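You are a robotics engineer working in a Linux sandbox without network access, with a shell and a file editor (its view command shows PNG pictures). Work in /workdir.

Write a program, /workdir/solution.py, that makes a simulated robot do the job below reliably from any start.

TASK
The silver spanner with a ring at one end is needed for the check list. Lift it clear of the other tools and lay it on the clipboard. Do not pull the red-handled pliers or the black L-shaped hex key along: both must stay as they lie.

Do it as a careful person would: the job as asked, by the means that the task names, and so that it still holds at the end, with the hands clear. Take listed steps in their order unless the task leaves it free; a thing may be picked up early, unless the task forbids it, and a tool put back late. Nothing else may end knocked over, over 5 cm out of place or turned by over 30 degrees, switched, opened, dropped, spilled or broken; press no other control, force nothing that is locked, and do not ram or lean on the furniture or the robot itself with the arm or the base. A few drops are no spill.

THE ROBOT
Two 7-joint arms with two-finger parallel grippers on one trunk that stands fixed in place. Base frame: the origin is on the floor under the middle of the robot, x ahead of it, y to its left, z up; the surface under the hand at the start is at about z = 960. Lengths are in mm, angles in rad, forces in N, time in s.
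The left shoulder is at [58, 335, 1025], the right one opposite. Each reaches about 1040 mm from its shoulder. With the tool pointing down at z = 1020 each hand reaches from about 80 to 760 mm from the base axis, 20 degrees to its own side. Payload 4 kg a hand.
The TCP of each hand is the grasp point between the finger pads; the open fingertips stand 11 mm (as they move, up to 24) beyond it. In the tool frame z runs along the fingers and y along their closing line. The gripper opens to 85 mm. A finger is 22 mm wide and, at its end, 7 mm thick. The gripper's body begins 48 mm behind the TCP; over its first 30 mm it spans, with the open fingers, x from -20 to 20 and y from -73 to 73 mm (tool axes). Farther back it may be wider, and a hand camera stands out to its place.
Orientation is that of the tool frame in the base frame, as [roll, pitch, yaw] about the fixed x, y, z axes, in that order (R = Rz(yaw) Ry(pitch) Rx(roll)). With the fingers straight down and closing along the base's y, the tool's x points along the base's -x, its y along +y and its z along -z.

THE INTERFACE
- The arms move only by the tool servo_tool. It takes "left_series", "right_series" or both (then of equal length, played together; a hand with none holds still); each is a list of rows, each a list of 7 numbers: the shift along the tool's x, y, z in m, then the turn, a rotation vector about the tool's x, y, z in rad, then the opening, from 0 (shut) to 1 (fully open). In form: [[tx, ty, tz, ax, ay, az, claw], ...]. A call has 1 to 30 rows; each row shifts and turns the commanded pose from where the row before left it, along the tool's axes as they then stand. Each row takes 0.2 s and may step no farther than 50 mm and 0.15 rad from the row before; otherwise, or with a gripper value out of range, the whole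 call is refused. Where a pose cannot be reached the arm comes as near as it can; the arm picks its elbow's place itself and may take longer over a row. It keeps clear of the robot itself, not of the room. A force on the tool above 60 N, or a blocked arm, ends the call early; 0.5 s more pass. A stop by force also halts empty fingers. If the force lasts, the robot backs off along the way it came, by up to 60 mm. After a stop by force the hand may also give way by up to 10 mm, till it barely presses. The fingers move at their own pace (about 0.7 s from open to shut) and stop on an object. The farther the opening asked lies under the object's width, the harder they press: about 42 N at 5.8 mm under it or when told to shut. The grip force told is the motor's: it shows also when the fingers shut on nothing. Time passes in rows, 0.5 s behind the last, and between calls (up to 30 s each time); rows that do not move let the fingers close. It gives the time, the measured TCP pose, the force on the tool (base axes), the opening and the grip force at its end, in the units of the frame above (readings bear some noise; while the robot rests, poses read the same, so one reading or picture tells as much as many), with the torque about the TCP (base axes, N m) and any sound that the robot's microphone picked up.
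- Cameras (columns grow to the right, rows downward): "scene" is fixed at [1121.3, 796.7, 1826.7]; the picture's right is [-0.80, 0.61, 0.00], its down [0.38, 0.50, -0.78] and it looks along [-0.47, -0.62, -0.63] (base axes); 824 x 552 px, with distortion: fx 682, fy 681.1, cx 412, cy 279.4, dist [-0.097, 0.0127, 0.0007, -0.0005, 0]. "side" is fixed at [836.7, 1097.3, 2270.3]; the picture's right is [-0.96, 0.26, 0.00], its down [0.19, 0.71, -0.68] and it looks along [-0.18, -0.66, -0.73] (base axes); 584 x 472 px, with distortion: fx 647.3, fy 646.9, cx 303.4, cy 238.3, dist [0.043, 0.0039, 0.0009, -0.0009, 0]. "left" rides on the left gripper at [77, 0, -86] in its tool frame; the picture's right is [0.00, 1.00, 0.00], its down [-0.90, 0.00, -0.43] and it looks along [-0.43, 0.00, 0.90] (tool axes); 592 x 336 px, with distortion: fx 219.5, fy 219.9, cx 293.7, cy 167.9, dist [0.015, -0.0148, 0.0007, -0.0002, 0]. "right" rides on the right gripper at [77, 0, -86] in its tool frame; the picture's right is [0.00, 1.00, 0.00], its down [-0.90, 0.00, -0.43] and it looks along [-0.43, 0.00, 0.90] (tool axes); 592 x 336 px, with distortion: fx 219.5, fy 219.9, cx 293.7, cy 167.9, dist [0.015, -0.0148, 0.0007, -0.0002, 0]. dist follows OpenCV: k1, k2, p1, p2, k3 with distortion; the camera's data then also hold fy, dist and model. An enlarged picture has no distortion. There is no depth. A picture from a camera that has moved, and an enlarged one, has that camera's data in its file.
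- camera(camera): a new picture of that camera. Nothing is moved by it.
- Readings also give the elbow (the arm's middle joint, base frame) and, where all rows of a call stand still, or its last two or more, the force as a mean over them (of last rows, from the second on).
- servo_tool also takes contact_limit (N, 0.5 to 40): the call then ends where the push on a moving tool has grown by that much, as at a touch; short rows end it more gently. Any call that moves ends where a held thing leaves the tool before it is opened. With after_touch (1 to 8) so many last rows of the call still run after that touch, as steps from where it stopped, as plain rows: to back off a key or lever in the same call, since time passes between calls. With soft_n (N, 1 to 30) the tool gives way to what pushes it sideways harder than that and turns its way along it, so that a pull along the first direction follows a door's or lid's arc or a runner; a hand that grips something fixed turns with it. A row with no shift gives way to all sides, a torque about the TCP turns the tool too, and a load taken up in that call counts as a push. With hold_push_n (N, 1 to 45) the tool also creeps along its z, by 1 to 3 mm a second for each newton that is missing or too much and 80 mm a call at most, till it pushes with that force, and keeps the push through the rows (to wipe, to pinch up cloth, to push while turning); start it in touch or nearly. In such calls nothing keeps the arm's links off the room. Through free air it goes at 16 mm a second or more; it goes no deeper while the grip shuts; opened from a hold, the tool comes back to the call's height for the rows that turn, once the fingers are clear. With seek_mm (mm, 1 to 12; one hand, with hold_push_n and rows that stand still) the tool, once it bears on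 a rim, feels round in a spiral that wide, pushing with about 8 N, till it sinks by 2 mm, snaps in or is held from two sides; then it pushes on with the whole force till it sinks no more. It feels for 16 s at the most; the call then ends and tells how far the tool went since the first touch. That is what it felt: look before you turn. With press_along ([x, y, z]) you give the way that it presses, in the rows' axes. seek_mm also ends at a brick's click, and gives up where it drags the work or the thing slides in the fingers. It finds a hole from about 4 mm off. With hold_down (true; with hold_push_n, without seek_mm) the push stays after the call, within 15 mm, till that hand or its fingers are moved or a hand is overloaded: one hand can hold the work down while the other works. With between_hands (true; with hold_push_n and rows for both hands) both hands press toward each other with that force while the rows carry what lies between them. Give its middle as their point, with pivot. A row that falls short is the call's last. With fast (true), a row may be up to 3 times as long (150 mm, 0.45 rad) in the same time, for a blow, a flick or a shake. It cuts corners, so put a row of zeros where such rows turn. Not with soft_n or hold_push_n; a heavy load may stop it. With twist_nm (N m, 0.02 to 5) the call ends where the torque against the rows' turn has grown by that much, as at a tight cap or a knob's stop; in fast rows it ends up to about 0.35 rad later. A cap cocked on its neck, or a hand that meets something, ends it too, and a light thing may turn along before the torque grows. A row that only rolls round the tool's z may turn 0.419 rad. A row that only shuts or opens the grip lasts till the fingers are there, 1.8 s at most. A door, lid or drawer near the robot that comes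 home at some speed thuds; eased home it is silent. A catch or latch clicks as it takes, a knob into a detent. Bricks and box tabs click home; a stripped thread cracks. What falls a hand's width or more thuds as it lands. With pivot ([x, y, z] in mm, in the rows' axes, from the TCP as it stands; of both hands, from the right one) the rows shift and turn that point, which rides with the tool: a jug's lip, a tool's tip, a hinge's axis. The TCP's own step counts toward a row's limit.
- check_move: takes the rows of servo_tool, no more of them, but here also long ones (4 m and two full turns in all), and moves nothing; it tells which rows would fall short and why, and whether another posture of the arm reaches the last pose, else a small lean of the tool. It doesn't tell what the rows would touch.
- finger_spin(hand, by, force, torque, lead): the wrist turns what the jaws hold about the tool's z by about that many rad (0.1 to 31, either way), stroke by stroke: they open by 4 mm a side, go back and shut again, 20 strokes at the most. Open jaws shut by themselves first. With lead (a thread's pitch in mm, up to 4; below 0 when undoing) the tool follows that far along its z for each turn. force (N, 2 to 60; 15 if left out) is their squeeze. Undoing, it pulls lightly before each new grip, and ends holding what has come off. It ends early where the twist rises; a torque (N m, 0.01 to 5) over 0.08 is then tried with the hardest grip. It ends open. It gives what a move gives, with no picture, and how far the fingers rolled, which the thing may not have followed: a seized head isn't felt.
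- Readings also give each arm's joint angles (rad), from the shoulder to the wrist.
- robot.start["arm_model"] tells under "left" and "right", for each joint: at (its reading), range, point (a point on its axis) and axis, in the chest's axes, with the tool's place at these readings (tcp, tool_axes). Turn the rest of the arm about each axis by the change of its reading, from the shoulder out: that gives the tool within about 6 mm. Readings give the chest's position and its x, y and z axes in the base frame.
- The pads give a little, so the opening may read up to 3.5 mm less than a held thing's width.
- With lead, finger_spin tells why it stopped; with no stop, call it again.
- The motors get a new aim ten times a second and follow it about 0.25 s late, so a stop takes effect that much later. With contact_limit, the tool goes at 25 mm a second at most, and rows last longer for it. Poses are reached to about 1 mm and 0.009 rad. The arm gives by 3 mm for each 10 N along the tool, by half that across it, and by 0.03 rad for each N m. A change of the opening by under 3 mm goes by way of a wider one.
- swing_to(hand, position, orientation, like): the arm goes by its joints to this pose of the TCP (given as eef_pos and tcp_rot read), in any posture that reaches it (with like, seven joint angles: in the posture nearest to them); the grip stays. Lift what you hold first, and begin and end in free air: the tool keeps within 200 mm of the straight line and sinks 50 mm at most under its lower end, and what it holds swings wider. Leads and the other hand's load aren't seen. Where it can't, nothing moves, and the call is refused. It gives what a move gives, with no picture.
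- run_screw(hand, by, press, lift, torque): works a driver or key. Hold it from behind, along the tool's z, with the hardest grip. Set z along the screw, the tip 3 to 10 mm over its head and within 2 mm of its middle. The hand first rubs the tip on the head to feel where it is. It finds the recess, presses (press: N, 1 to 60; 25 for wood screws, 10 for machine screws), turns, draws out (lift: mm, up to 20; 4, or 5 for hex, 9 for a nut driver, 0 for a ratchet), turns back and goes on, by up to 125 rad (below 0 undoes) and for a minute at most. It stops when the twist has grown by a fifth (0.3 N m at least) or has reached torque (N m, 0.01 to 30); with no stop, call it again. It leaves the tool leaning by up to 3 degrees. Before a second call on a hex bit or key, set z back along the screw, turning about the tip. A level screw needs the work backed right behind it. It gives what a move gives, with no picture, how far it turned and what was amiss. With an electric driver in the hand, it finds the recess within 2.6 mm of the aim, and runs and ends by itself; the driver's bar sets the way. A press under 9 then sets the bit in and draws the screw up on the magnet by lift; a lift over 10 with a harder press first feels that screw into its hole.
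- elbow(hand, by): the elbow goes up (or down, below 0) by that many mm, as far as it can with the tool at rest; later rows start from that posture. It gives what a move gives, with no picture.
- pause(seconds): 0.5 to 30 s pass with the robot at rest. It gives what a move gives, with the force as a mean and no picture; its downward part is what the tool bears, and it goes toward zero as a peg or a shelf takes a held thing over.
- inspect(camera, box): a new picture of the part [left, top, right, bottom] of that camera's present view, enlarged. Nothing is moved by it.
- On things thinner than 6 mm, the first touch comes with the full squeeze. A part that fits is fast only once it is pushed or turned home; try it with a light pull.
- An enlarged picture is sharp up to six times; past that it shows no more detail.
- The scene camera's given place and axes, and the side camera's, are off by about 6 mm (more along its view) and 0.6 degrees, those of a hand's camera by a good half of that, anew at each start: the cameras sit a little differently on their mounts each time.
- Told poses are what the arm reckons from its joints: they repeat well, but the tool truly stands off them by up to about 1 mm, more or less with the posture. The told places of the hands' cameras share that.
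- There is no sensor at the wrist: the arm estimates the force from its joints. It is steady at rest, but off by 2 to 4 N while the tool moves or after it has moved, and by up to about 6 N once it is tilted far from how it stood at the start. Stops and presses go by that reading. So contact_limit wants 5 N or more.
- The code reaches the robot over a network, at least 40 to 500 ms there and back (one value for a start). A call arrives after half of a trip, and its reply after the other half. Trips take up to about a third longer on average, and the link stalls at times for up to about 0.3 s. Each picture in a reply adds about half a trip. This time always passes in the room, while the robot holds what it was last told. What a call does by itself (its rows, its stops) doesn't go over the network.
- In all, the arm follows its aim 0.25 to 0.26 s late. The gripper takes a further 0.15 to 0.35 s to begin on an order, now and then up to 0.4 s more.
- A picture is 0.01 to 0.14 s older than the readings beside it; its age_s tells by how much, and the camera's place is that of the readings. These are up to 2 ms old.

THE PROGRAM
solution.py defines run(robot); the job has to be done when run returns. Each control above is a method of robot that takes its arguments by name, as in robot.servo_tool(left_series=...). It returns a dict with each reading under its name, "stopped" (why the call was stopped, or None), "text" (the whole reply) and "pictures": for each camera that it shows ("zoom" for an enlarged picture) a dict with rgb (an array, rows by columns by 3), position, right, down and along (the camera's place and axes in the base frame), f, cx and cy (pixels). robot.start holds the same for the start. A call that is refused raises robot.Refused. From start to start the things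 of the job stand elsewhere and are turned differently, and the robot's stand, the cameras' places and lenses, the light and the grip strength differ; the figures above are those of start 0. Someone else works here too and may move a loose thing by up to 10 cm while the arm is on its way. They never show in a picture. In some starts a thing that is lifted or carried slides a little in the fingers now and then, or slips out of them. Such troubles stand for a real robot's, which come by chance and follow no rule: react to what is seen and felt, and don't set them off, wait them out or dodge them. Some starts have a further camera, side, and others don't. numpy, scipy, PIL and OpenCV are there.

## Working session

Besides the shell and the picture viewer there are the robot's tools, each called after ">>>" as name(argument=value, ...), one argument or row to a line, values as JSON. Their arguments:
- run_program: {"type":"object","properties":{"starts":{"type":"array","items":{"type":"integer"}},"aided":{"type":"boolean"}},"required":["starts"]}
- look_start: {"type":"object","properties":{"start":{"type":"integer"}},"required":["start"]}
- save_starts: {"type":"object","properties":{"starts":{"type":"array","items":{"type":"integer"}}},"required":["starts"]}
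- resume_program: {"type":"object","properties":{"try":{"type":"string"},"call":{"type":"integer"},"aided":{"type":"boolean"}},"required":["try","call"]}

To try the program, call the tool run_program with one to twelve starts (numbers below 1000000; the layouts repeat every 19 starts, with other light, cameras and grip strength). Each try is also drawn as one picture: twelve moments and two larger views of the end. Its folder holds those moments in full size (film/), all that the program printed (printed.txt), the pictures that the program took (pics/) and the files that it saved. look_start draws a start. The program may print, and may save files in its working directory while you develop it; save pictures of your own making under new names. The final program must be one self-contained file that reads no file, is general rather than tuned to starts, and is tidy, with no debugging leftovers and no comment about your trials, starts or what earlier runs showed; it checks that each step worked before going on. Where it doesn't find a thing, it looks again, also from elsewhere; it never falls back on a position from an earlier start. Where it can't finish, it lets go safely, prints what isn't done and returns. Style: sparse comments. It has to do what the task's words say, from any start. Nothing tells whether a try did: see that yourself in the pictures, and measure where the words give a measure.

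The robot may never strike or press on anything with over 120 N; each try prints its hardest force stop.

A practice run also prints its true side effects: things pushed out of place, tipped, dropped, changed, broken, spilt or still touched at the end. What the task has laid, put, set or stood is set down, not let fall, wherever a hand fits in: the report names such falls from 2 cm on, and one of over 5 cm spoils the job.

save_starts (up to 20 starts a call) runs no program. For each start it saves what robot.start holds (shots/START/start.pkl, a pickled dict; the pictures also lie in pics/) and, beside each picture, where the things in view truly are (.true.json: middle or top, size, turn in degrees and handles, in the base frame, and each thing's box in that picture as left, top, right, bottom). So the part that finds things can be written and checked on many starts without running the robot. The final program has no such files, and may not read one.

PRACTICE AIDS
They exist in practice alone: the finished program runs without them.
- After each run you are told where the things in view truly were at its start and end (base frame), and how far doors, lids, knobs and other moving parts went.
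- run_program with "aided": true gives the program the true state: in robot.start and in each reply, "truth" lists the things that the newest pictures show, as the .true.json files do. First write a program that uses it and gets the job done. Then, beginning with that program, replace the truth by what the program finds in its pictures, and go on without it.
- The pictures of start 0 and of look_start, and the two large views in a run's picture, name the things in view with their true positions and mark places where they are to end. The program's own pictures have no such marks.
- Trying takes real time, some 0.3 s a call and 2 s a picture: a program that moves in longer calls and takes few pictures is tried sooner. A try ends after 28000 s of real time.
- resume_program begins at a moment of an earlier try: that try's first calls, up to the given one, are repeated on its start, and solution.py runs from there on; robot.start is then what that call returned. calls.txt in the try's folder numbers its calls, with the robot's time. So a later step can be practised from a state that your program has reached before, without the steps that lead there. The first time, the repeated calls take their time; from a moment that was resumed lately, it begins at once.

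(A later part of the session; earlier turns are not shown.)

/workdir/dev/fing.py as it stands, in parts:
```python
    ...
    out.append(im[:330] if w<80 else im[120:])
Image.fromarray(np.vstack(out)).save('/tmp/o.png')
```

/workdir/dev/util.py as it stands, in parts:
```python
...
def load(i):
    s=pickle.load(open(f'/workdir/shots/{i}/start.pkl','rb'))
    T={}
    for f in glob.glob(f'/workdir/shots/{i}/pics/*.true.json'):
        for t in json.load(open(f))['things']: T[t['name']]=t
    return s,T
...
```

```bash
cd /workdir/dev; python3 -c "
from util import *
import os
from scipy.spatial.transform import Rotation as Rot
for i in sorted(map(int,os.listdir('../shots')))[::3]:
    s,T=load(i); P=s['pictures']
    R=Rot.from_euler('xyz',s['left_tcp_rot']).as_matrix()
    print(i,T['spanner']['centre'],T['clipboard']['centre'],[(k,p['rgb'].shape[:2],p['f'],p.get('model'),p.get('dist')[:2].tolist()) for k,p in P.items() if k!='right'],np.round(R.T@(P['left']['position']-s['left_eef_pos']),1))
print([i for i in sorted(map(int,os.listdir('../shots'))) if 'side' not in load(i)[0]['pictures']])
"
```

```text
0 [473.0, 22.0, 968.0] [675.0, 154.0, 969.0] [('scene', (552, 824), 682.0, 'radial', [-0.097, 0.0127]), ('left', (336, 592), 219.5, 'radial', [0.015, -0.0148]), ('side', (472, 584), 647.3, 'radial', [0.043, 0.0039])] [ 77.6   0.8 -85.8]
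3 [411.0, 84.0, 968.0] [665.0, 254.0, 969.0] [('scene', (552, 824), 682.0, 'radial', [-0.097, 0.0127]), ('left', (336, 592), 219.5, 'radial', [0.015, -0.0148]), ('side', (472, 584), 605.9, 'radial', [0.043, 0.0039])] [ 77.7   0.1 -86.3]
6 [376.0, 8.0, 968.0] [653.0, 182.0, 969.0] [('scene', (552, 824), 654.1, 'radial', [-0.097, 0.0127]), ('left', (336, 592), 219.5, 'radial', [0.015, -0.0148]), ('side', (472, 584), 647.3, 'radial', [0.043, 0.0039])] [ 75.7   0.6 -85.9]
9 [397.0, 98.0, 968.0] [670.0, 193.0, 969.0] [('scene', (552, 824), 682.0, 'radial', [-0.097, 0.0127]), ('left', (336, 592), 219.5, 'radial', [0.015, -0.0148]), ('side', (472, 584), 647.3, 'radial', [0.043, 0.0039])] [ 76.1  -0.8 -86.4]
12 [399.0, 166.0, 968.0] [673.0, 347.0, 969.0] [('scene', (552, 824), 682.0, 'radial', [-0.097, 0.0127]), ('left', (336, 592), 219.5, 'radial', [0.015, -0.0148]), ('side', (472, 584), 647.3, 'radial', [0.043, 0.0039])] [ 76.3  -0.9 -86.1]
15 [389.0, 21.0, 968.0] [673.0, 211.0, 969.0] [('scene', (552, 824), 682.0, 'radial', [-0.097, 0.0127]), ('left', (336, 592), 219.5, 'radial', [0.015, -0.0148]), ('side', (472, 584), 647.3, 'radial', [0.043, 0.0039])] [ 76.1   0.3 -86.2]
18 [376.0, 8.0, 968.0] [689.0, 232.0, 969.0] [('scene', (552, 824), 571.8, 'radial', [-0.097, 0.0127]), ('left', (336, 592), 219.5, 'radial', [0.015, -0.0148]), ('side', (472, 584), 647.3, 'radial', [0.043, 0.0039])] [ 76.3   1.1 -86.1]
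21 [487.0, 8.0, 968.0] [734.0, 235.0, 969.0] [('scene', (552, 824), 682.0, 'radial', [-0.097, 0.0127]), ('left', (336, 592), 219.5, 'radial', [0.015, -0.0148]), ('side', (472, 584), 647.3, 'radial', [0.043, 0.0039])] [ 76.9  -0.7 -85.7]
24 [457.0, 160.0, 968.0] [733.0, 316.0, 969.0] [('scene', (552, 824), 682.0, 'radial', [-0.097, 0.0127]), ('left', (336, 592), 219.5, 'radial', [0.015, -0.0148]), ('side', (472, 584), 647.3, 'radial', [0.043, 0.0039])] [ 76.6   0.7 -85.9]
27 [403.0, 92.0, 968.0] [658.0, 226.0, 969.0] [('scene', (552, 824), 682.0, 'radial', [-0.097, 0.0127]), ('left', (336, 592), 219.5, 'radial', [0.015, -0.0148]), ('side', (472, 584), 575.1, 'radial', [0.043, 0.0039])] [ 77.1   1.1 -86.2]
30 [491.0, 4.0, 968.0] [750.0, 206.0, 969.0] [('scene', (552, 824), 682.0, 'radial', [-0.097, 0.0127]), ('left', (336, 592), 219.5, 'radial', [0.015, -0.0148]), ('side', (472, 584), 647.3, 'radial', [0.043, 0.0039])] [ 77.9   0.1 -86.2]
33 [416.0, 49.0, 968.0] [705.0, 183.0, 969.0] [('scene', (552, 824), 624.4, 'radial', [-0.097, 0.0127]), ('left', (336, 592), 219.5, 'radial', [0.015, -0.0148]), ('side', (472, 584), 647.3, 'radial', [0.043, 0.0039])] [ 75.5   0.3 -86. ]
36 [401.0, 165.0, 968.0] [734.0, 263.0, 969.0] [('scene', (552, 824), 682.0, 'radial', [-0.097, 0.0127]), ('left', (336, 592), 219.5, 'radial', [0.015, -0.0148]), ('side', (472, 584), 647.3, 'radial', [0.043, 0.0039])] [ 77.9  -0.2 -86.1]
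[]
```

```bash
cd /workdir/dev; cat > a_head.py <<'EOF'
"""Lifts the ring spanner out of the tool tray and lays it on the clipboard."""
import cv2
import numpy as np
from scipy import fft
from scipy.spatial.transform import Rotation as Rot

UP = np.array([0.0, 0.0, 1.0])

# Furniture and things, in mm. The cabinet's frame has x along its top and y toward its front.
TABLE = 960.0
MAT = np.array([660.0, 440.0])
SHELF_EDGE, SHELF_UNDERSIDE, WALL = -7.0, TABLE + 375, -250.0
TRAY, TRAY_HEIGHT = np.array([200.0, 150.0]), 25.0
SHEET = np.array([210.0, 297.0])
FLOOR = TABLE + 3.5  # top of the tray's floor, and of the sheet
SPANNER_Z = TABLE + 8.5
SPANNER_HALF = 87.0
SHANK = np.array([[-67, 7.5], [-57, 6.2], [-37, 6.0], [3, 6.5], [33, 7.0], [48, 7.4], [60, 9.4]])

# Hand, in mm.
TIP, PAD, FINGER, FULL_OPEN = 24.0, 7.0, 13.0, 85.0
ARM_RADIUS = 58.0


class GiveUp(Exception):
    """The job can't be finished."""


class Retry(Exception):
    """This attempt has failed; a new one may work."""


def unit(v):
    return v / np.linalg.norm(v)


def turn(axis, angle):
    return Rot.from_rotvec(np.asarray(axis) * angle).as_matrix()


class Frame:
    """A place and an orientation in the base frame."""

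    def __init__(self, p, R=np.eye(3)):
        self.p, self.R = np.array(p, float), R

    def to_base(self, points):
        return self.p + np.asarray(points) @ self.R.T

    def to_local(self, points):
        return (np.asarray(points) - self.p) @ self.R

    def __matmul__(self, other):
        return Frame(self.to_base(other.p), self.R @ other.R)

    def inverse(self):
        return Frame(-self.p @ self.R, self.R.T)

    def shifted(self, by):
        return Frame(self.p + by, self.R)

    def at_height(self, z):
        return Frame([self.p[0], self.p[1], z], self.R)


EOF
cat > b_vision.py <<'EOF'
# ---------------------------------------------------------------- vision

class Outline:
    """Edge points of a flat shape. If signed, the tracked feature is higher left of each stroke."""

    def __init__(self, strokes, step, feature, signed=True):
        points, tangents, weights = [], [], []
        for stroke, weight in strokes:
            stroke = np.asarray(stroke, float)
            for a, b in zip(stroke, stroke[1:]):
                length = np.linalg.norm(b - a)
                n = max(1, round(length / step))
                points += [a + (b - a) * (i + 0.5) / n for i in range(n)]
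                tangents += [(b - a) / length] * n
                weights += [weight * length / n] * n
        self.points = np.pad(np.array(points), ((0, 0), (0, 1)))
        self.tangents = np.pad(np.array(tangents), ((0, 0), (0, 1)))
        self.weights = np.array(weights) / np.sum(weights)
        self.feature, self.spin = feature, 1 if signed else 2


def blueness(rgb):
    return np.clip((rgb[..., 2] - rgb[..., 0]) / (rgb[..., 2] + rgb[..., 0] + 25), 0, 0.4)[..., None] * 2.5


def whiteness(rgb):
    return np.clip((rgb.min(axis=-1, keepdims=True) - 55) / 70, 0, 1)


def brightness(rgb):
    return np.log(rgb.max(axis=-1, keepdims=True) + 20)


def colour(rgb):
    return np.log(rgb + 30)


def rectangle(size):
    return np.array([[-1, -1], [1, -1], [1, 1], [-1, 1], [-1, -1]]) * size / 2


def arc(centre, radius, start, end):
    a = np.radians(np.linspace(start, end, 2 + int(abs(end - start) / 20)))
    return np.array(centre) + radius * np.c_[np.cos(a), np.sin(a)]


def spanner_outline():
    ring, head = (-76.6, 0), (73.7, 1.7)
    slot = [(84, 11), (70.5, 7.5), (68, -0.3), (74, -5.3), (87, -1.8)]
    ends = [arc(ring, 10.4, 45, 315), arc(ring, 7.2, 0, 360), arc(head, 14.4, 45, 150), arc(head, 14.4, 225, 340), slot]
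    return Outline([(SHANK, 0.6), (SHANK * [1, -1], 0.6)] + [(s, 1) for s in ends], 3, colour, signed=False)


def finger_outline(width):
    """The nearly shut fingertips as the hand camera sees them, on the plane of their near faces."""
    h = width / 2
    inner = [(h * 0.77, -3), (h * 0.95, 16.7)]
    outer = [(h, 16.7), (h + 6, 16.7), (h + 6, 8.4), (h + 10, 8.4), (h + 11.5, 4), (h + 11.5, -6)]
    strokes = [np.array(inner), np.array(outer)]
    return Outline([(s, 1) for s in strokes] + [(s[::-1] * [-1, 1], 1) for s in strokes], 1, brightness)


SPANNER_OUTLINE = spanner_outline()
MAT_OUTLINE = Outline([(rectangle(MAT)[::-1], 1)], 12, blueness)
TRAY_OUTLINE = Outline([(rectangle(TRAY), 1)], 6, blueness)
SHEET_OUTLINE = Outline([(rectangle(SHEET), 1)], 6, whiteness)


def project(picture, points):
    """Pixel columns and rows of base-frame points, and whether the picture shows them."""
    d = points - picture["position"]
    depth = d @ picture["along"]
    x, y = (d @ picture[k] / np.maximum(depth, 1) for k in ("right", "down"))
    k1, k2, p1, p2, k3 = picture.get("dist", np.zeros(5))
    r2 = x * x + y * y
    gain = 1 + k1 * r2 + k2 * r2 ** 2 + k3 * r2 ** 3
    col = picture["cx"] + picture["f"] * (x * gain + 2 * p1 * x * y + p2 * (r2 + 2 * x * x))
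    row = picture["cy"] + picture.get("fy", picture["f"]) * (y * gain + p1 * (r2 + 2 * y * y) + 2 * p2 * x * y)
    h, w = picture["rgb"].shape[:2]
    return col, row, (depth > 1) & (r2 < 3.2) & (col > 0) & (col < w - 1) & (row > 0) & (row < h - 1)


def behind_gripper(picture, points):
    tool, width = picture["tool"], picture["width"]
    eye = tool.to_local(picture["position"])
    ray = tool.to_local(points) - eye
    scale = (eye[0] - 11) / np.maximum(-ray[..., 0], 1e-6)
    y, z = np.abs(eye[1] + ray[..., 1] * scale), eye[2] + ray[..., 2] * scale
    back = 19 - 13 * (width / FULL_OPEN) ** 3 - z
    fingers = (y > width * (0.48 - np.minimum(back, 30) * 0.0055) - 1) & (y < width / 2 + 14 + np.maximum(back - 22, 0) * 1.6)
    return (back > 0) & fingers | (z < -38) & (y < 75)


def sample(image, xy):
    xy = xy.astype(np.float32)
    return cv2.remap(image, xy[..., 0], xy[..., 1], cv2.INTER_LINEAR)


class Plan:
    """A picture redrawn on a plane, in which outlines are looked for."""

    def __init__(self, picture, frame, half, res, mask_gripper=True):
        self.frame, self.half, self.res = frame, np.array(half, float), res
        self.eye = frame.to_local(picture["position"])
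        x, y = np.meshgrid(*(np.arange(-h, h, res) for h in half))
        self.grid = frame.to_base(np.stack([x, y, 0 * x], axis=-1))
        col, row, seen = project(picture, self.grid)
        if mask_gripper and "tool" in picture:
            seen &= ~behind_gripper(picture, self.grid)
        self.seen = cv2.erode(seen.astype(np.float32), np.ones((5, 5), np.uint8))
        shrink = res * picture["f"] / np.linalg.norm(self.eye)
        rgb = cv2.GaussianBlur(picture["rgb"].astype(np.float32), (0, 0), max(0.4, 0.4 * shrink))
        self.rgb = sample(rgb, np.clip(np.stack([col, row], axis=-1), -9, 9999))

    def edges(self, outline, blur):
        """Edge directions as vectors of length up to 1 (angles doubled if the outline isn't signed)."""
        feature = outline.feature(self.rgb)
        dy, dx = np.gradient(cv2.GaussianBlur(feature, (0, 0), 0.7).reshape(feature.shape), axis=(0, 1))
        g = (dx + 1j * dy) * self.seen[..., None]
        if outline.spin == 2:
            field, power = (g * g).sum(axis=-1), (np.abs(g) ** 2).sum(axis=-1)
        else:
            field, power = g[..., 0], np.abs(g[..., 0])
        maps = cv2.GaussianBlur(np.dstack([field.real, field.imag, power]).astype(np.float32), (0, 0), blur / self.res)
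        if outline.spin == 2:
            return maps[..., :2] / (maps[..., 2:] + 0.003)
        return maps[..., :2] / (maps[..., 2:] + 0.15 * self.res / blur)

    def pixels(self, points):
        """Where the camera's rays through these local points meet the plane."""
        ray = points - self.eye
        return (self.eye[:2] - ray[..., :2] * self.eye[2] / ray[..., 2:] + self.half) / self.res

    def match(self, outline, field, p, R):
        """For each local pose: the share of the outline that lies on edges, and the share in view."""
        points = p[:, None] + outline.points @ R.transpose(0, 2, 1)
        xy = self.pixels(points)
        t = self.pixels(points + outline.tangents @ R.transpose(0, 2, 1)) - xy
        angle = outline.spin * np.arctan2(t[..., 0], -t[..., 1])
        found = sample(field, xy)
        agreement = found[..., 0] * np.cos(angle) + found[..., 1] * np.sin(angle)
        seen = sample(self.seen, xy)
        return (agreement * seen) @ outline.weights, seen @ outline.weights

    def fit(self, outline, guess, spread, blur):
        """Refines a pose; spread gives its freedom along and about its own axes."""
        field, local = self.edges(outline, blur), self.frame.inverse() @ guess
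        spread, noise = np.array(spread, float), np.random.default_rng(0)
        mean, width = np.zeros(6), np.ones(6)
        for _ in range(9):
            tried = np.vstack([mean, mean + width * noise.standard_normal((249, 6))]) * (spread > 0)
            p = local.to_base(tried[:, :3] * spread[:3])
            R = local.R @ Rot.from_rotvec(tried[:, 3:] * spread[3:]).as_matrix()
            on_edge, seen = self.match(outline, field, p, R)
            order = np.argsort(0.002 * (tried ** 2).sum(axis=1) - on_edge + 0.2 * seen)
            mean, width = tried[order[:8]].mean(axis=0), 0.3 * width + 0.8 * tried[order[:20]].std(axis=0)
        k = order[0]
        found = self.frame @ Frame(p[k], R[k])
        found.evidence, found.seen = on_edge[k] - 0.2 * seen[k], seen[k]
        found.quality = on_edge[k] / max(seen[k], 0.15)
        return found


def search(plans, outline, step, span, blur, count):
    """The likeliest level poses of an outline in plans of one plane, best first."""
    plan = plans[0]
    field = sum(p.edges(outline, blur) * p.seen[..., None] for p in plans) @ np.array([1, 1j], np.complex64)
    h, w = field.shape
    margin = int(np.abs(outline.points).max() / plan.res)
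    shape = (fft.next_fast_len(h + margin), fft.next_fast_len(w + margin))
    spectrum = fft.fft2(field, shape)
    normals = np.arctan2(outline.tangents[:, 0], -outline.tangents[:, 1])
    peaks = []
    for angle in np.radians(np.arange(0, span, step)):
        xy = np.round(outline.points @ turn(UP, angle).T / plan.res).astype(int)
        kernel = np.zeros(shape, np.complex64)
        np.add.at(kernel, (xy[:, 1] % shape[0], xy[:, 0] % shape[1]),
                  outline.weights * np.exp(1j * outline.spin * (normals + angle)))
        score = fft.ifft2(spectrum * np.conj(fft.fft2(kernel))).real[:h, :w]
        for _ in range(2):
            row, col = np.unravel_index(score.argmax(), score.shape)
            peaks.append((score[row, col], angle, np.array([col, row]) * plan.res - plan.half))
            score[max(row - 8, 0):row + 9, max(col - 8, 0):col + 9] = -1
    poses = []
    for _, angle, xy in sorted(peaks, key=lambda peak: -peak[0]):
        pose = plan.frame @ Frame([*xy, 0], turn(UP, angle))
        if all(np.linalg.norm(pose.p - q.p) > 6 * blur or pose.R[:, 0] @ q.R[:, 0] < 0.97 for q in poses):
            poses.append(pose)
        if len(poses) == count:
            break
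    return poses


def best(poses):
    return max(poses, key=lambda pose: pose.evidence)


def find_cabinet(pictures):
    area = Frame([500, 0, TABLE + 5])
    plans = [Plan(p, area, (850, 1000), 5) for p in pictures]
    fits = []
    for guess in search(plans, MAT_OUTLINE, 2, 180, 10, 3):
        views = [plan.fit(MAT_OUTLINE, guess, (12, 12, 0, 0, 0, 0.02), 5) for plan in plans]
        fits.append((sum(v.evidence for v in views), views))
    views = max(fits, key=lambda fit: fit[0])[1]
    if best(views).evidence < 0.1:
        return None
    weights = np.array([max(v.evidence, 0) * (3 if "tool" in p else 1) for v, p in zip(views, pictures)])
    along = unit(weights @ np.array([v.R[:, 0] for v in views]))
    centre = weights @ np.array([v.p for v in views]) / weights.sum()
    if np.cross(UP, along) @ centre > 0:
        along = -along
    return Frame(centre, np.column_stack([along, np.cross(UP, along), UP])).at_height(TABLE)


def find_rectangle(pictures, cabinet, outline, z):
    plans = [Plan(p, cabinet.at_height(z), MAT / 2 + 30, 3) for p in pictures]
    fits = [[plan.fit(outline, guess, (8, 8, 0, 0, 0, 0.04), 3) for plan in plans]
            for guess in search(plans, outline, 4, 180, 7, 4)]
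    found = best(max(fits, key=lambda views: sum(v.evidence for v in views)))
    return found if found.evidence > 0.15 and found.quality > 0.45 else None


def find_sheet(pictures, cabinet):
    return find_rectangle(pictures, cabinet, SHEET_OUTLINE, FLOOR)


def find_tray(pictures, cabinet):
    return find_rectangle(pictures, cabinet, TRAY_OUTLINE, TABLE + TRAY_HEIGHT / 2)


def fit_spanner(picture, guess, spread, blur=0.8):
    level = Frame(guess.p, turn(UP, np.arctan2(guess.R[1, 0], guess.R[0, 0])))
    return Plan(picture, level, (130, 50), 0.7).fit(SPANNER_OUTLINE, guess, spread, blur)


def find_spanner(picture, area, half):
    plan = Plan(picture, area.at_height(SPANNER_Z), half, 1.4)
    return best([fit_spanner(picture, guess @ Frame([0, 0, 0], side), (3, 1.5, 5, 0, 0.03, 0.02))
                 for guess in search([plan], SPANNER_OUTLINE, 3, 360, 1.4, 4)
                 for side in (np.eye(3), np.diag([1.0, -1, -1]))])


EOF
cat > tv.py <<'EOF'
import sys,os,time
from util import load
exec(open('a_head.py').read()+open('b_vision.py').read())
def pics(s):
    P=dict(s['pictures'])
    for k in ('left','right'):
        P[k]['tool']=Frame(s[k+'_eef_pos'],Rot.from_euler('xyz',s[k+'_tcp_rot']).as_matrix()); P[k]['width']=s[k+'_width']
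    return P
yaw=lambda f:np.degrees(np.arctan2(f.R[1,0],f.R[0,0]))
def err(f,t,mod=180,off=0):
    if f is None: return 'None'
    if t is None: return 'q%.2f'%f.quality
    return '%3.0fmm %4.1fd e%.2f q%.2f'%(np.linalg.norm(f.p[:2]-t['centre'][:2]),(yaw(f)-t['yaw']+off+mod/2)%mod-mod/2,f.evidence,f.quality)
if __name__=='__main__':
  for i in map(int,sys.argv[1:]):
    s,T=load(i); P=pics(s); t0=time.time()
    if i%2: P.pop('side')
    L=list(P.values())
    c=find_cabinet(L); t1=time.time()
    sh=find_sheet(L,c); tr=find_tray(L,c); t2=time.time()
    sp={k:find_spanner(p,c,MAT/2+10) for k,p in P.items() if k!='side'}; t3=time.time()
    print(i,np.round(c.p[:2]),'%.1f'%yaw(c),'|sh',err(sh,T['clipboard']),'|tr',err(tr,T.get('blue carry tray')),*['|'+k[0]+err(f,T['spanner'],360) for k,f in sp.items()],'%.1f %.1f %.1f'%(t1-t0,t2-t1,t3-t2))
EOF
export OMP_NUM_THREADS=1; (python3 tv.py $(seq 0 9) > /tmp/a.txt & python3 tv.py $(seq 10 18) > /tmp/b.txt; wait); cat /tmp/a.txt /tmp/b.txt
```

```text
0 [608. 104.] 45.0 |sh   7mm  0.4d e0.37 q0.57 |tr   7mm -1.2d e0.23 q0.47 |s  7mm -0.3d e0.43 q0.63 |r 79mm 179.5d e0.33 q0.53 |l  4mm  0.4d e0.36 q0.72 0.9 1.2 2.1
1 [607. 105.] 44.5 |sh   5mm -0.7d e0.32 q0.54 |tr None |s 12mm -0.5d e0.51 q0.71 |r 84mm 179.2d e0.33 q0.53 |l  6mm  0.3d e0.41 q0.66 0.7 0.9 2.0
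2 [603. 109.] 45.3 |sh   6mm  0.5d e0.42 q0.62 |tr None |s 17mm -0.4d e0.42 q0.62 |r 79mm 177.3d e0.34 q0.54 |l  4mm  0.5d e0.33 q0.65 0.8 1.2 2.0
3 [611. 107.] 44.6 |sh None |tr   6mm -0.4d e0.25 q0.47 |s  6mm -0.9d e0.51 q0.71 |r  4mm -0.9d e0.59 q0.79 |l  3mm -1.9d e0.47 q0.67 0.6 0.9 2.1
4 [ 753. -114.] 134.8 |sh   7mm  0.8d e0.36 q0.56 |tr None |s  4mm -0.2d e0.56 q0.76 |r328mm  5.3d e0.15 q0.36 |l421mm 96.7d e0.18 q0.38 0.8 1.2 2.0
5 [677. 240.] 45.2 |sh  16mm  0.5d e0.38 q0.58 |tr None |s 11mm -0.2d e0.52 q0.72 |r 59mm 175.1d e0.35 q0.55 |l  9mm -1.9d e0.40 q0.64 0.6 0.9 2.1
6 [609. 106.] 44.5 |sh  11mm -0.1d e0.40 q0.60 |tr None |s  9mm -0.5d e0.49 q0.69 |r  4mm -1.4d e0.49 q0.69 |l  2mm  0.4d e0.52 q0.72 0.8 1.2 2.0
7 [639. 140.] 44.5 |sh   9mm -0.7d e0.32 q0.52 |tr None |s 20mm -0.8d e0.36 q0.56 |r  2mm -0.7d e0.60 q0.80 |l  2mm -2.0d e0.52 q0.72 0.7 0.9 2.0
10 [610. 109.] 44.7 |sh   8mm  0.4d e0.32 q0.55 |tr None |s 10mm -0.7d e0.50 q0.70 |r 82mm 179.5d e0.27 q0.47 |l 10mm -0.1d e0.35 q0.70 0.9 1.2 2.1
11 [604. 105.] 44.8 |sh  17mm -0.2d e0.28 q0.48 |tr None |s 17mm -0.9d e0.51 q0.71 |r 81mm 179.2d e0.32 q0.52 |l  5mm  0.3d e0.38 q0.74 0.7 0.9 2.0Traceback (most recent call last):
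  File "/workdir/dev/tv.py", line 20, in <module>
    sh=find_sheet(L,c); tr=find_tray(L,c); t2=time.time()
  File "<string>", line 290, in find_sheet
  File "<string>", line 282, in find_rectangle
AttributeError: 'NoneType' object has no attribute 'at_height'
Traceback (most recent call last):
  File "/workdir/dev/tv.py", line 20, in <module>
    sh=find_sheet(L,c); tr=find_tray(L,c); t2=time.time()
  File "<string>", line 290, in find_sheet
  File "<string>", line 282, in find_rectangle
AttributeError: 'NoneType' object has no attribute 'at_height'
```

```bash
cd /workdir/dev; cat > dv.py <<'EOF'
from tv import *
from PIL import Image
rows=[]
for i,cam in ((0,'right'),(1,'scene'),(8,'left'),(12,'scene')):
    s,T=load(i); P=pics(s)
    c=Frame([608,105+(70 if i==12 else 0),965],turn(UP,np.pi/4))
    pl=Plan(P[cam],c,(380,270),1.6)
    a=pl.rgb*(0.4+0.6*pl.seen[...,None]); 
    b=np.repeat(blueness(pl.rgb)*255,3,2)
    f=pl.edges(SPANNER_OUTLINE,1.4); m=np.repeat(np.linalg.norm(f,axis=2)[...,None]*255,3,2)
    f=pl.edges(MAT_OUTLINE,3); m2=np.repeat(np.linalg.norm(f,axis=2)[...,None]*255,3,2)
    rows.append(np.hstack([a,b,m,m2]))
Image.fromarray(np.clip(np.vstack(rows),0,255).astype(np.uint8)).save('/tmp/o.png')
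EOF
python3 dv.py
```

```text
(no output)
```

View /tmp/o.png

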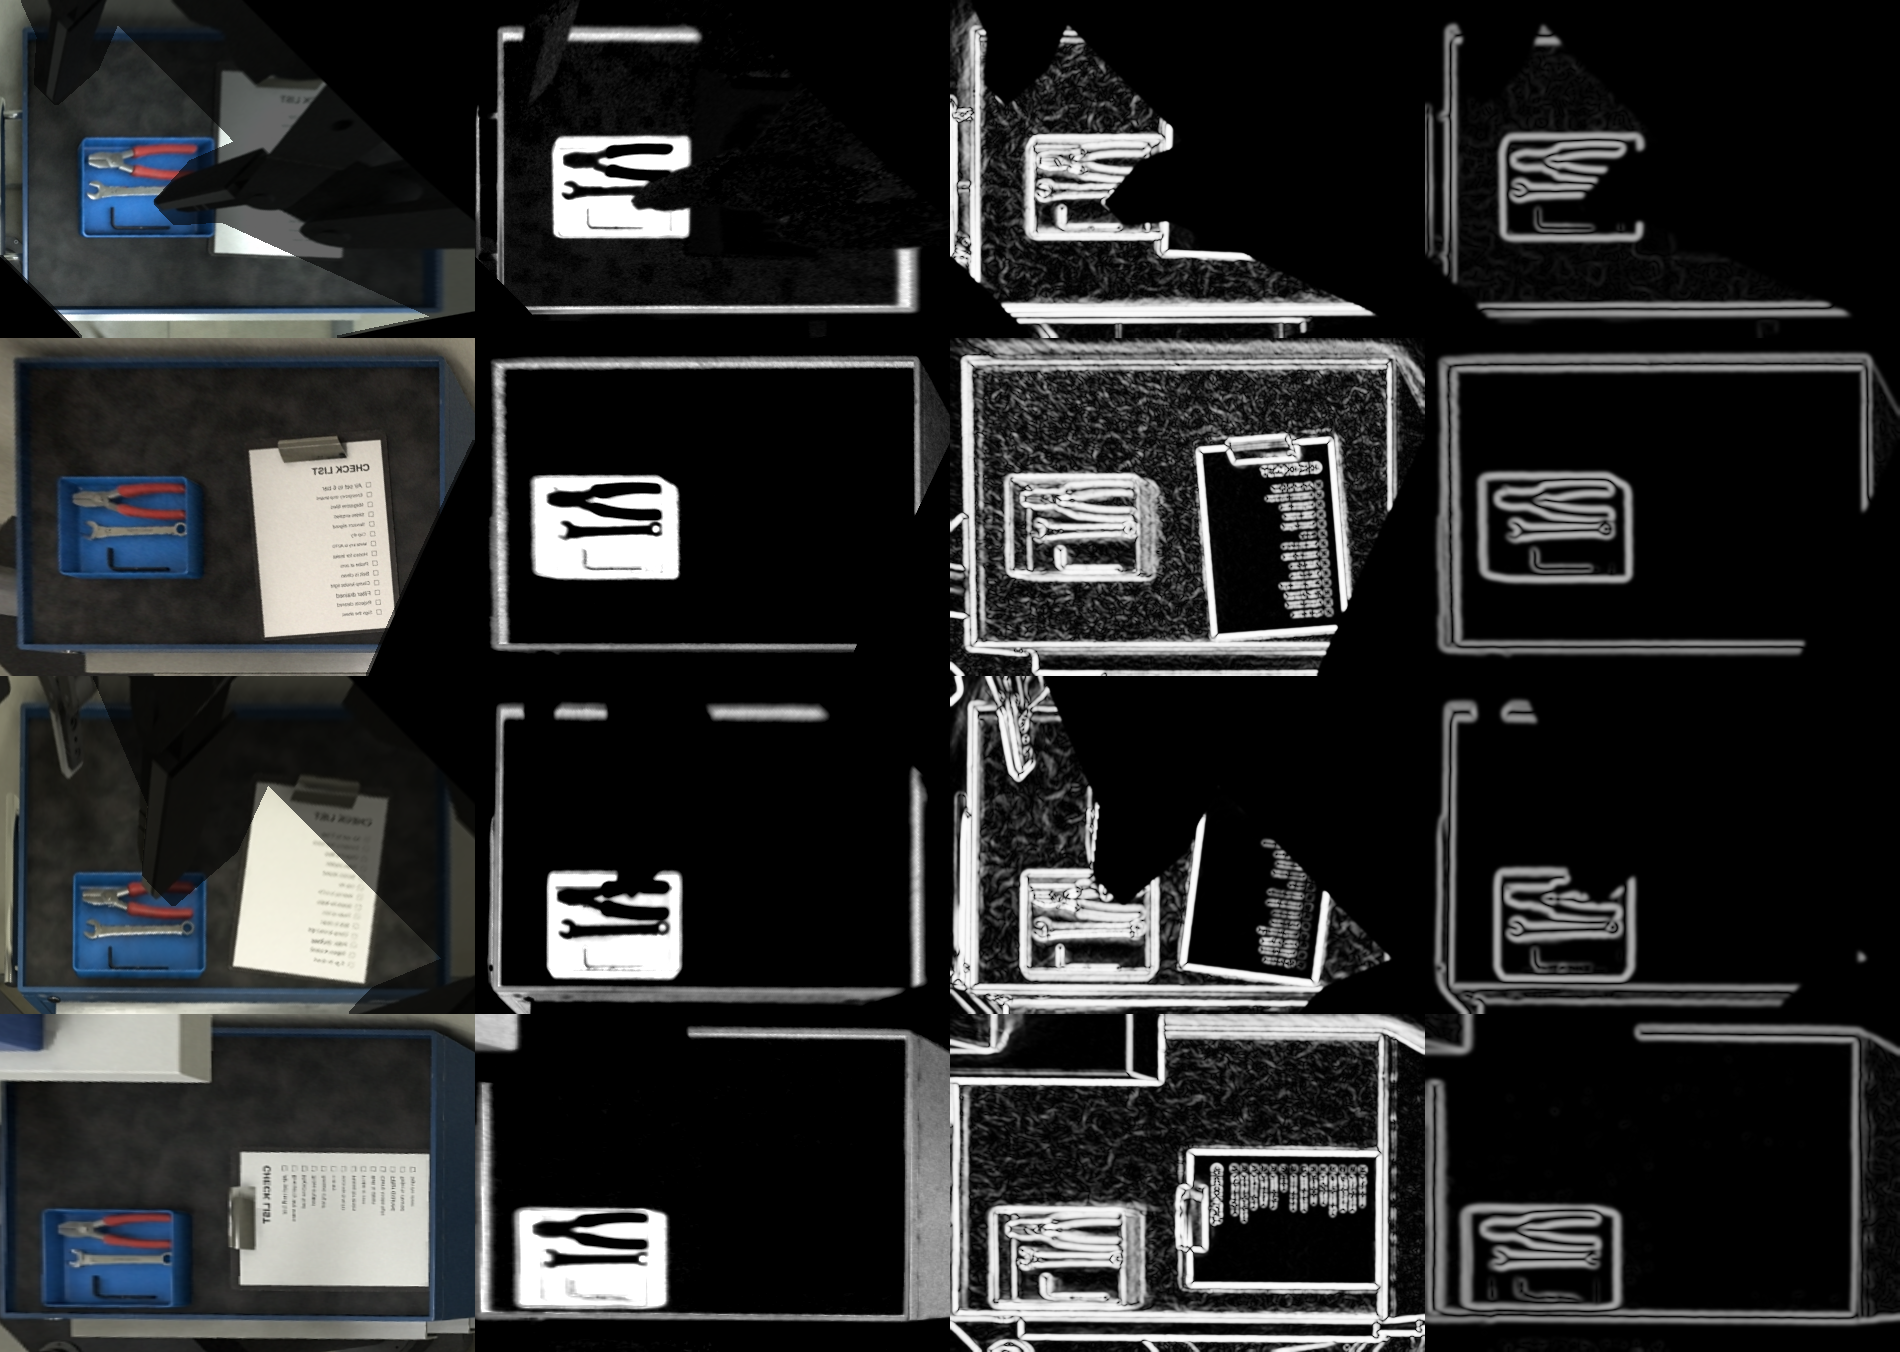

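```bash
cd /workdir/dev; python3 - <<'EOF'
s=open('b_vision.py').read()
s=s.replace("(z < -38)","(z < -44)").replace("0.15 * self.res / blur","0.04 * self.res / blur")
s=s.replace("TRAY_OUTLINE = Outline([(rectangle(TRAY), 1)], 6, blueness)\n","")
a=s.index("def find_rectangle"); b=s.index("def fit_spanner"); c=s.index("def find_spanner")
s=s[:a]+'''def find_sheet(pictures, cabinet):
    plans = [Plan(p, cabinet.at_height(FLOOR), MAT / 2 + 30, 3) for p in pictures]
    fits = [[plan.fit(SHEET_OUTLINE, guess, (8, 8, 0, 0, 0, 0.04), 3) for plan in plans]
            for guess in search(plans, SHEET_OUTLINE, 4, 180, 7, 5)]
    found = best(max(fits, key=lambda views: sum(v.evidence for v in views)))
    return found if found.evidence > 0.2 and found.quality > 0.5 else None


def fit_spanner(picture, guess, spread, blur=0.8):
    level = Frame(guess.p, turn(UP, np.arctan2(guess.R[1, 0], guess.R[0, 0])))
    plan = Plan(picture, level, (130, 50), 0.7)
    found = plan.fit(SPANNER_OUTLINE, guess, spread, blur)
    shank = plan.pixels(level.to_local(found.to_base(np.outer(np.arange(-64, 65, 2), [1, 0, 0]))))[None]
    rgb, seen = sample(plan.rgb, shank)[0], sample(plan.seen, shank)[0]
    coloured = np.ptp(rgb, axis=1) > 0.2 * (rgb.max(axis=1) + rgb.min(axis=1) + 25)
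    share = (coloured @ seen) / max(seen.sum(), 1)
    found.quality -= 0.6 * share
    found.evidence -= 0.6 * share * found.seen
    return found


'''+s[c:]
s=s.replace("SPANNER_OUTLINE, 3, 360, 1.4, 4)","SPANNER_OUTLINE, 3, 360, 1.4, 6)")
open('b_vision.py','w').write(s)
s=open('tv.py').read()
s=s.replace(" tr=find_tray(L,c);","").replace("'|tr',err(tr,T.get('blue carry tray')),","")
open('tv.py','w').write(s)
EOF
export OMP_NUM_THREADS=1; (python3 tv.py $(seq 0 19) > /tmp/a.txt & python3 tv.py $(seq 20 37) 42 > /tmp/b.txt; wait); cat /tmp/a.txt /tmp/b.txt | sed 's/  */ /g' | cut -c1-150
```

```text
0 [608. 103.] 45.0 |sh 8mm 0.2d e0.58 q0.78 |s 8mm -0.4d e0.43 q0.63 |r 63mm 171.7d e-0.07 q0.13 |l 4mm 0.8d e0.36 q0.73 0.8 0.8 2.4
1 [608. 105.] 44.3 |sh 7mm -0.7d e0.51 q0.74 |s 12mm -0.5d e0.51 q0.71 |r332mm 177.0d e0.29 q0.49 |l 6mm 0.1d e0.41 q0.66 0.6 0.6 2.4
2 [602. 108.] 45.2 |sh 6mm 0.4d e0.65 q0.85 |s 16mm -0.4d e0.42 q0.62 |r 61mm 172.6d e-0.09 q0.11 |l 5mm 0.4d e0.33 q0.65 0.8 0.9 2.4
3 [611. 107.] 44.4 |sh 9mm -0.6d e0.30 q0.50 |s 7mm -1.0d e0.51 q0.71 |r 4mm -0.9d e0.59 q0.79 |l 2mm -0.4d e0.47 q0.67 0.6 0.6 2.5
4 [ 754. -116.] 134.8 |sh 8mm 1.1d e0.59 q0.79 |s 4mm -0.2d e0.56 q0.76 |r287mm -167.5d e0.15 q0.35 |l422mm 96.7d e0.18 q0.38 0.7 0.8 2.4
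5 [677. 240.] 45.2 |sh 16mm 0.3d e0.62 q0.82 |s 11mm -0.2d e0.52 q0.72 |r 49mm 169.7d e-0.03 q0.17 |l 9mm -2.1d e0.40 q0.64 0.6 0.6 2.3
6 [609. 106.] 44.4 |sh 10mm -0.0d e0.63 q0.83 |s 9mm -0.6d e0.49 q0.69 |r 4mm -1.4d e0.49 q0.69 |l 2mm 0.6d e0.52 q0.72 0.7 0.8 2.3
7 [638. 140.] 44.5 |sh 11mm -0.6d e0.52 q0.72 |s 21mm -0.8d e0.36 q0.56 |r 2mm -0.7d e0.60 q0.80 |l 2mm -2.3d e0.52 q0.72 0.6 0.7 2.6
8 [603. 110.] 45.0 |sh 5mm 0.2d e0.63 q0.83 |s 7mm -1.1d e0.45 q0.65 |r 2mm -0.7d e0.63 q0.83 |l 5mm -1.7d e0.49 q0.69 0.8 0.8 2.4
9 [232. 386.] -134.7 |sh 341mm -78.5d e0.20 q0.64 |s287mm 0.9d e0.30 q0.56 |r110mm 177.7d e0.34 q0.61 |l148mm -179.8d e0.38 q0.58 0.6 0.6 2.4
10 [610. 110.] 44.9 |sh 7mm 0.4d e0.54 q0.78 |s 9mm -0.6d e0.50 q0.70 |r 8mm -1.1d e0.35 q0.69 |l 9mm 0.3d e0.35 q0.70 0.7 0.8 2.4
11 [604. 105.] 44.3 |sh 17mm -0.1d e0.51 q0.71 |s 17mm -0.8d e0.51 q0.71 |r223mm 178.9d e-0.03 q0.16 |l 5mm -0.2d e0.38 q0.74 0.6 0.6 2.4
12 [594. 167.] 44.7 |sh 23mm 0.4d e0.50 q0.70 |s 35mm 0.0d e0.49 q0.69 |r 3mm -1.0d e0.57 q0.77 |l 9mm -3.0d e0.36 q0.75 0.8 0.8 2.3
13 [605. 113.] 45.0 |sh 7mm 0.2d e0.61 q0.84 |s 1mm -0.3d e0.42 q0.62 |r 5mm -0.9d e0.37 q0.73 |l 8mm 0.7d e0.35 q0.68 0.6 0.6 2.4
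14 [640. 145.] 44.9 |sh 6mm 0.7d e0.57 q0.77 |s 10mm -0.3d e0.48 q0.68 |r 4mm -0.8d e0.62 q0.82 |l 5mm -1.7d e0.49 q0.69 0.8 0.9 2.6
15 [611. 113.] 44.2 |sh 9mm 0.7d e0.55 q0.75 |s 4mm -0.5d e0.54 q0.74 |r240mm -85.2d e0.03 q0.33 |l 3mm 0.1d e0.55 q0.75 0.6 0.7 2.6
16 [603. 101.] 44.8 |sh 8mm 0.7d e0.58 q0.78 |s 35mm -0.5d e0.43 q0.63 |r 4mm -1.0d e0.46 q0.76 |l 6mm 4.1d e0.37 q0.65 0.8 0.9 2.5
17 [308. 529.] -134.5 |sh 372mm -83.5d e0.22 q0.58 |s178mm -179.7d e0.33 q0.53 |r245mm -124.9d e0.34 q0.56 |l186mm -179.5d e0.34 q0.56 0.6 0.7 2.5
18 [604. 105.] 45.0 |sh 5mm -0.0d e0.58 q0.78 |s 5mm -1.7d e0.39 q0.59 |r 4mm -1.0d e0.57 q0.77 |l 9mm -2.6d e0.51 q0.71 0.8 0.9 2.3
19 [607. 110.] 45.0 |sh 14mm 1.4d e0.53 q0.78 |s 9mm 0.4d e0.51 q0.71 |r 66mm 170.0d e-0.05 q0.15 |l 2mm 0.2d e0.31 q0.65 0.6 0.6 2.4
20 [606. 107.] 44.9 |sh 4mm -1.4d e0.60 q0.80 |s 7mm -0.4d e0.36 q0.56 |r342mm 175.9d e0.29 q0.49 |l 5mm 0.5d e0.36 q0.70 0.8 0.8 2.5
21 [606. 107.] 44.6 |sh 17mm 0.3d e0.59 q0.83 |s 20mm -1.1d e0.45 q0.65 |r 65mm 173.5d e-0.08 q0.12 |l 4mm 0.3d e0.36 q0.69 0.7 0.7 2.6
22 [606. 112.] 45.0 |sh 6mm -0.4d e0.61 q0.81 |s 11mm -0.7d e0.49 q0.69 |r 4mm -0.4d e0.62 q0.82 |l 3mm -0.6d e0.45 q0.65 0.9 0.9 2.7
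23 [ 748. -114.] 134.6 |sh 22mm 0.4d e0.59 q0.79 |s 20mm -2.7d e0.38 q0.58 |r417mm 95.5d e0.19 q0.45 |l413mm -1.4d e0.25 q0.45 0.7 0.7 2.6
24 [832. 243.] 134.3 |sh 13mm 0.3d e0.65 q0.85 |s412mm -38.9d e0.22 q0.42 |r254mm -176.2d e-0.10 q0.09 |l189mm -126.6d e0.20 q0.47 0.8 0.9 2.6
25 [605. 109.] 44.6 |sh 9mm -0.3d e0.62 q0.82 |s 10mm -0.5d e0.45 q0.65 |r 3mm -0.9d e0.57 q0.77 |l 2mm -1.0d e0.40 q0.60 0.7 0.7 2.7
26 [642. 138.] 45.3 |sh 2mm -0.2d e0.57 q0.77 |s 5mm -0.7d e0.50 q0.70 |r 3mm -0.6d e0.47 q0.75 |l 12mm -2.9d e0.41 q0.66 0.8 0.9 2.4
27 [311. 463.] -135.2 |sh None |s610mm -178.1d e0.35 q0.55 |r242mm -124.5d e0.33 q0.67 |l158mm 178.9d e0.36 q0.56 0.6 0.6 2.6
28 [812. 307.] 45.4 |sh 12mm -0.0d e0.44 q0.64 |s418mm 0.3d e0.21 q0.41 |r268mm -15.6d e0.21 q0.46 |l266mm -23.8d e0.25 q0.45 0.8 0.9 2.5
29 [607. 104.] 45.2 |sh 8mm 1.0d e0.41 q0.61 |s 16mm -0.1d e0.47 q0.67 |r 5mm -1.1d e0.51 q0.77 |l 15mm 0.7d e0.32 q0.66 0.6 0.7 2.5
30 [608. 105.] 44.7 |sh 2mm -0.1d e0.61 q0.81 |s 23mm -0.2d e0.48 q0.68 |r217mm -99.3d e0.04 q0.33 |l 4mm -0.1d e0.24 q0.50 0.8 0.9 2.5
31 [321. 546.] -135.4 |sh None |s371mm -46.1d e0.20 q0.40 |r289mm 0.1d e0.30 q0.50 |l295mm 1.0d e0.36 q0.56 0.6 0.7 2.5
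32 [601. 104.] 44.6 |sh 8mm 0.1d e0.61 q0.81 |s 17mm -1.0d e0.33 q0.53 |r 4mm -1.3d e0.41 q0.76 |l 6mm -6.0d e0.38 q0.70 0.8 0.9 2.4
33 [641. 142.] 44.2 |sh 12mm -0.1d e0.43 q0.85 |s 13mm -0.4d e0.55 q0.75 |r 0mm -1.0d e0.60 q0.80 |l 4mm -1.1d e0.51 q0.71 0.7 0.7 2.5
34 [762. 104.] 134.4 |sh 10mm 0.5d e0.64 q0.84 |s276mm -54.5d e0.22 q0.42 |r257mm 177.5d e0.14 q0.34 |l437mm 123.7d e0.15 q0.35 0.7 0.8 2.4
35 [601. 100.] 44.7 |sh 16mm 0.4d e0.40 q0.60 |s 21mm -0.5d e0.53 q0.73 |r 63mm 171.0d e-0.09 q0.11 |l 10mm -0.3d e0.38 q0.68 0.6 0.7 2.5Traceback (most recent call last):
  File "/workdir/dev/tv.py", line 20, in <module>
    sh=find_sheet(L,c); t2=time.time()
  File "<string>", line 281, in find_sheet
AttributeError: 'NoneType' object has no attribute 'at_height'
```

```bash
cd /workdir/dev; python3 - <<'EOF'
s=open('b_vision.py').read()
s=s.replace('''            field, power = g[..., 0], np.abs(g[..., 0])
''','''            rise = (g * np.conj(g[..., :1])).real
            field = g[..., 0] * np.maximum(rise.min(axis=-1), 0) / (rise[..., 0] + 1e-9)
            power = np.abs(field)
''')
s=s.replace('''def colour(rgb):''','''def rim(rgb):
    return np.concatenate([blueness(rgb), 2 * np.log(rgb[..., 2:] + 20)], axis=-1)


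def colour(rgb):''')
s=s.replace("12, blueness)","12, rim)").replace("2, 180, 10, 3)","2, 180, 12, 5)").replace("(12, 12, 0, 0, 0, 0.02)","(15, 15, 0, 0, 0, 0.02)")
s=s.replace("the tracked feature is higher left","every feature is higher left")
open('b_vision.py','w').write(s)
s=open('tv.py').read()
s=s.replace("MAT/2+10","MAT/2")
s=s.replace("sh=find_sheet","\n    if c is None: print(i,'NO CAB'); continue\n    sh=find_sheet").replace("    \n","")
s=s.replace("print(i,np.round(c.p[:2]),'%.1f'%yaw(c),","print(i,np.round(c.p[:2]-{4:(751,-114),5:(677,242),7:(642.5,142),14:(642.5,142),12:(607,177),17:(607,177)}.get(i%19,(607,106.5))),'%.1f'%yaw(c),")
s=s.replace(",'%.1f %.1f %.1f'%(t1-t0,t2-t1,t3-t2)","").replace("sp={k:find_spanner(p,c,MAT/2) for k,p in P.items() if k!='side'}","sp={}")
open('tv.py','w').write(s)
EOF
export OMP_NUM_THREADS=1; (python3 tv.py $(seq 0 19) > /tmp/a.txt & python3 tv.py $(seq 20 37) 42 > /tmp/b.txt; wait); cat /tmp/a.txt /tmp/b.txt | sed 's/  */ /g' | cut -c1-150 | paste - -
```

```text
0 [-3. -3.] 45.0 |sh 8mm 0.3d e0.58 q0.78	1 [-4. -1.] 44.6 |sh 7mm -0.5d e0.51 q0.74
2 [-8. 2.] 45.4 |sh 6mm 0.3d e0.65 q0.85	3 [-0. 1.] 44.3 |sh 9mm -0.7d e0.30 q0.50
4 [-2. 3.] 135.3 |sh 8mm 1.2d e0.59 q0.79	5 [-1. -3.] 45.1 |sh 16mm 0.4d e0.62 q0.82
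6 [0. 1.] 44.3 |sh 10mm -0.1d e0.63 q0.83	7 [-7. -3.] 44.5 |sh 12mm -0.6d e0.52 q0.72
8 [-7. 1.] 44.6 |sh 5mm 0.3d e0.63 q0.83	9 [-10. 3.] 44.5 |sh 2mm -0.0d e0.65 q0.85
10 [-2. 3.] 45.1 |sh 7mm 0.5d e0.54 q0.78	11 [-6. -1.] 44.4 |sh 17mm -0.2d e0.51 q0.71
12 [-12. -4.] 44.1 |sh 22mm 0.4d e0.50 q0.70	13 [-6. 4.] 44.8 |sh 7mm 0.0d e0.61 q0.84
14 [-5. 2.] 45.0 |sh 6mm 0.7d e0.58 q0.78	15 [-4. 1.] 45.0 |sh 9mm 0.7d e0.55 q0.75
16 [-7. -6.] 45.2 |sh 8mm 0.7d e0.58 q0.78	17 [-5. 1.] 44.2 |sh 17mm -0.2d e0.61 q0.81
18 [-3. 0.] 44.6 |sh 6mm -0.3d e0.58 q0.78	19 [-3. 4.] 45.0 |sh 14mm 1.4d e0.53 q0.78
20 [-4. -1.] 44.7 |sh 4mm -1.4d e0.59 q0.79	21 [-6. -0.] 44.8 |sh 17mm 0.1d e0.59 q0.83
22 [-5. 2.] 44.9 |sh 4mm -0.1d e0.62 q0.82	23 [-14. 9.] 134.8 |sh 22mm 0.4d e0.59 q0.79
24 [-7. 3.] 45.3 |sh 13mm 0.3d e0.65 q0.85	25 [-5. 2.] 44.9 |sh 9mm -0.2d e0.62 q0.82
26 [-3. -4.] 45.3 |sh 2mm -0.2d e0.57 q0.77	27 [-4. 4.] 44.6 |sh 10mm 0.4d e0.55 q0.75
28 [-0. -0.] 44.1 |sh 12mm -0.1d e0.44 q0.64	29 [-5. -1.] 45.1 |sh 8mm 0.9d e0.41 q0.61
30 [-1. -2.] 44.6 |sh 2mm -0.1d e0.61 q0.81	31 [-7. 1.] 43.8 |sh 10mm 0.1d e0.52 q0.72
32 [-8. -2.] 44.8 |sh 8mm 0.1d e0.61 q0.81	33 [-10. -1.] 45.1 |sh 14mm 0.0d e0.43 q0.85
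34 [-8. -4.] 44.8 |sh 10mm 0.6d e0.64 q0.84	35 [-10. -5.] 44.8 |sh 17mm 0.5d e0.41 q0.61
36 [-7. -3.] 44.3 |sh 4mm -0.6d e0.64 q0.84	37 [3. 8.] 44.5 |sh 23mm 0.6d e0.58 q0.78
42 [-11. 8.] 134.9 |sh 13mm 0.5d e0.55 q0.75	
```

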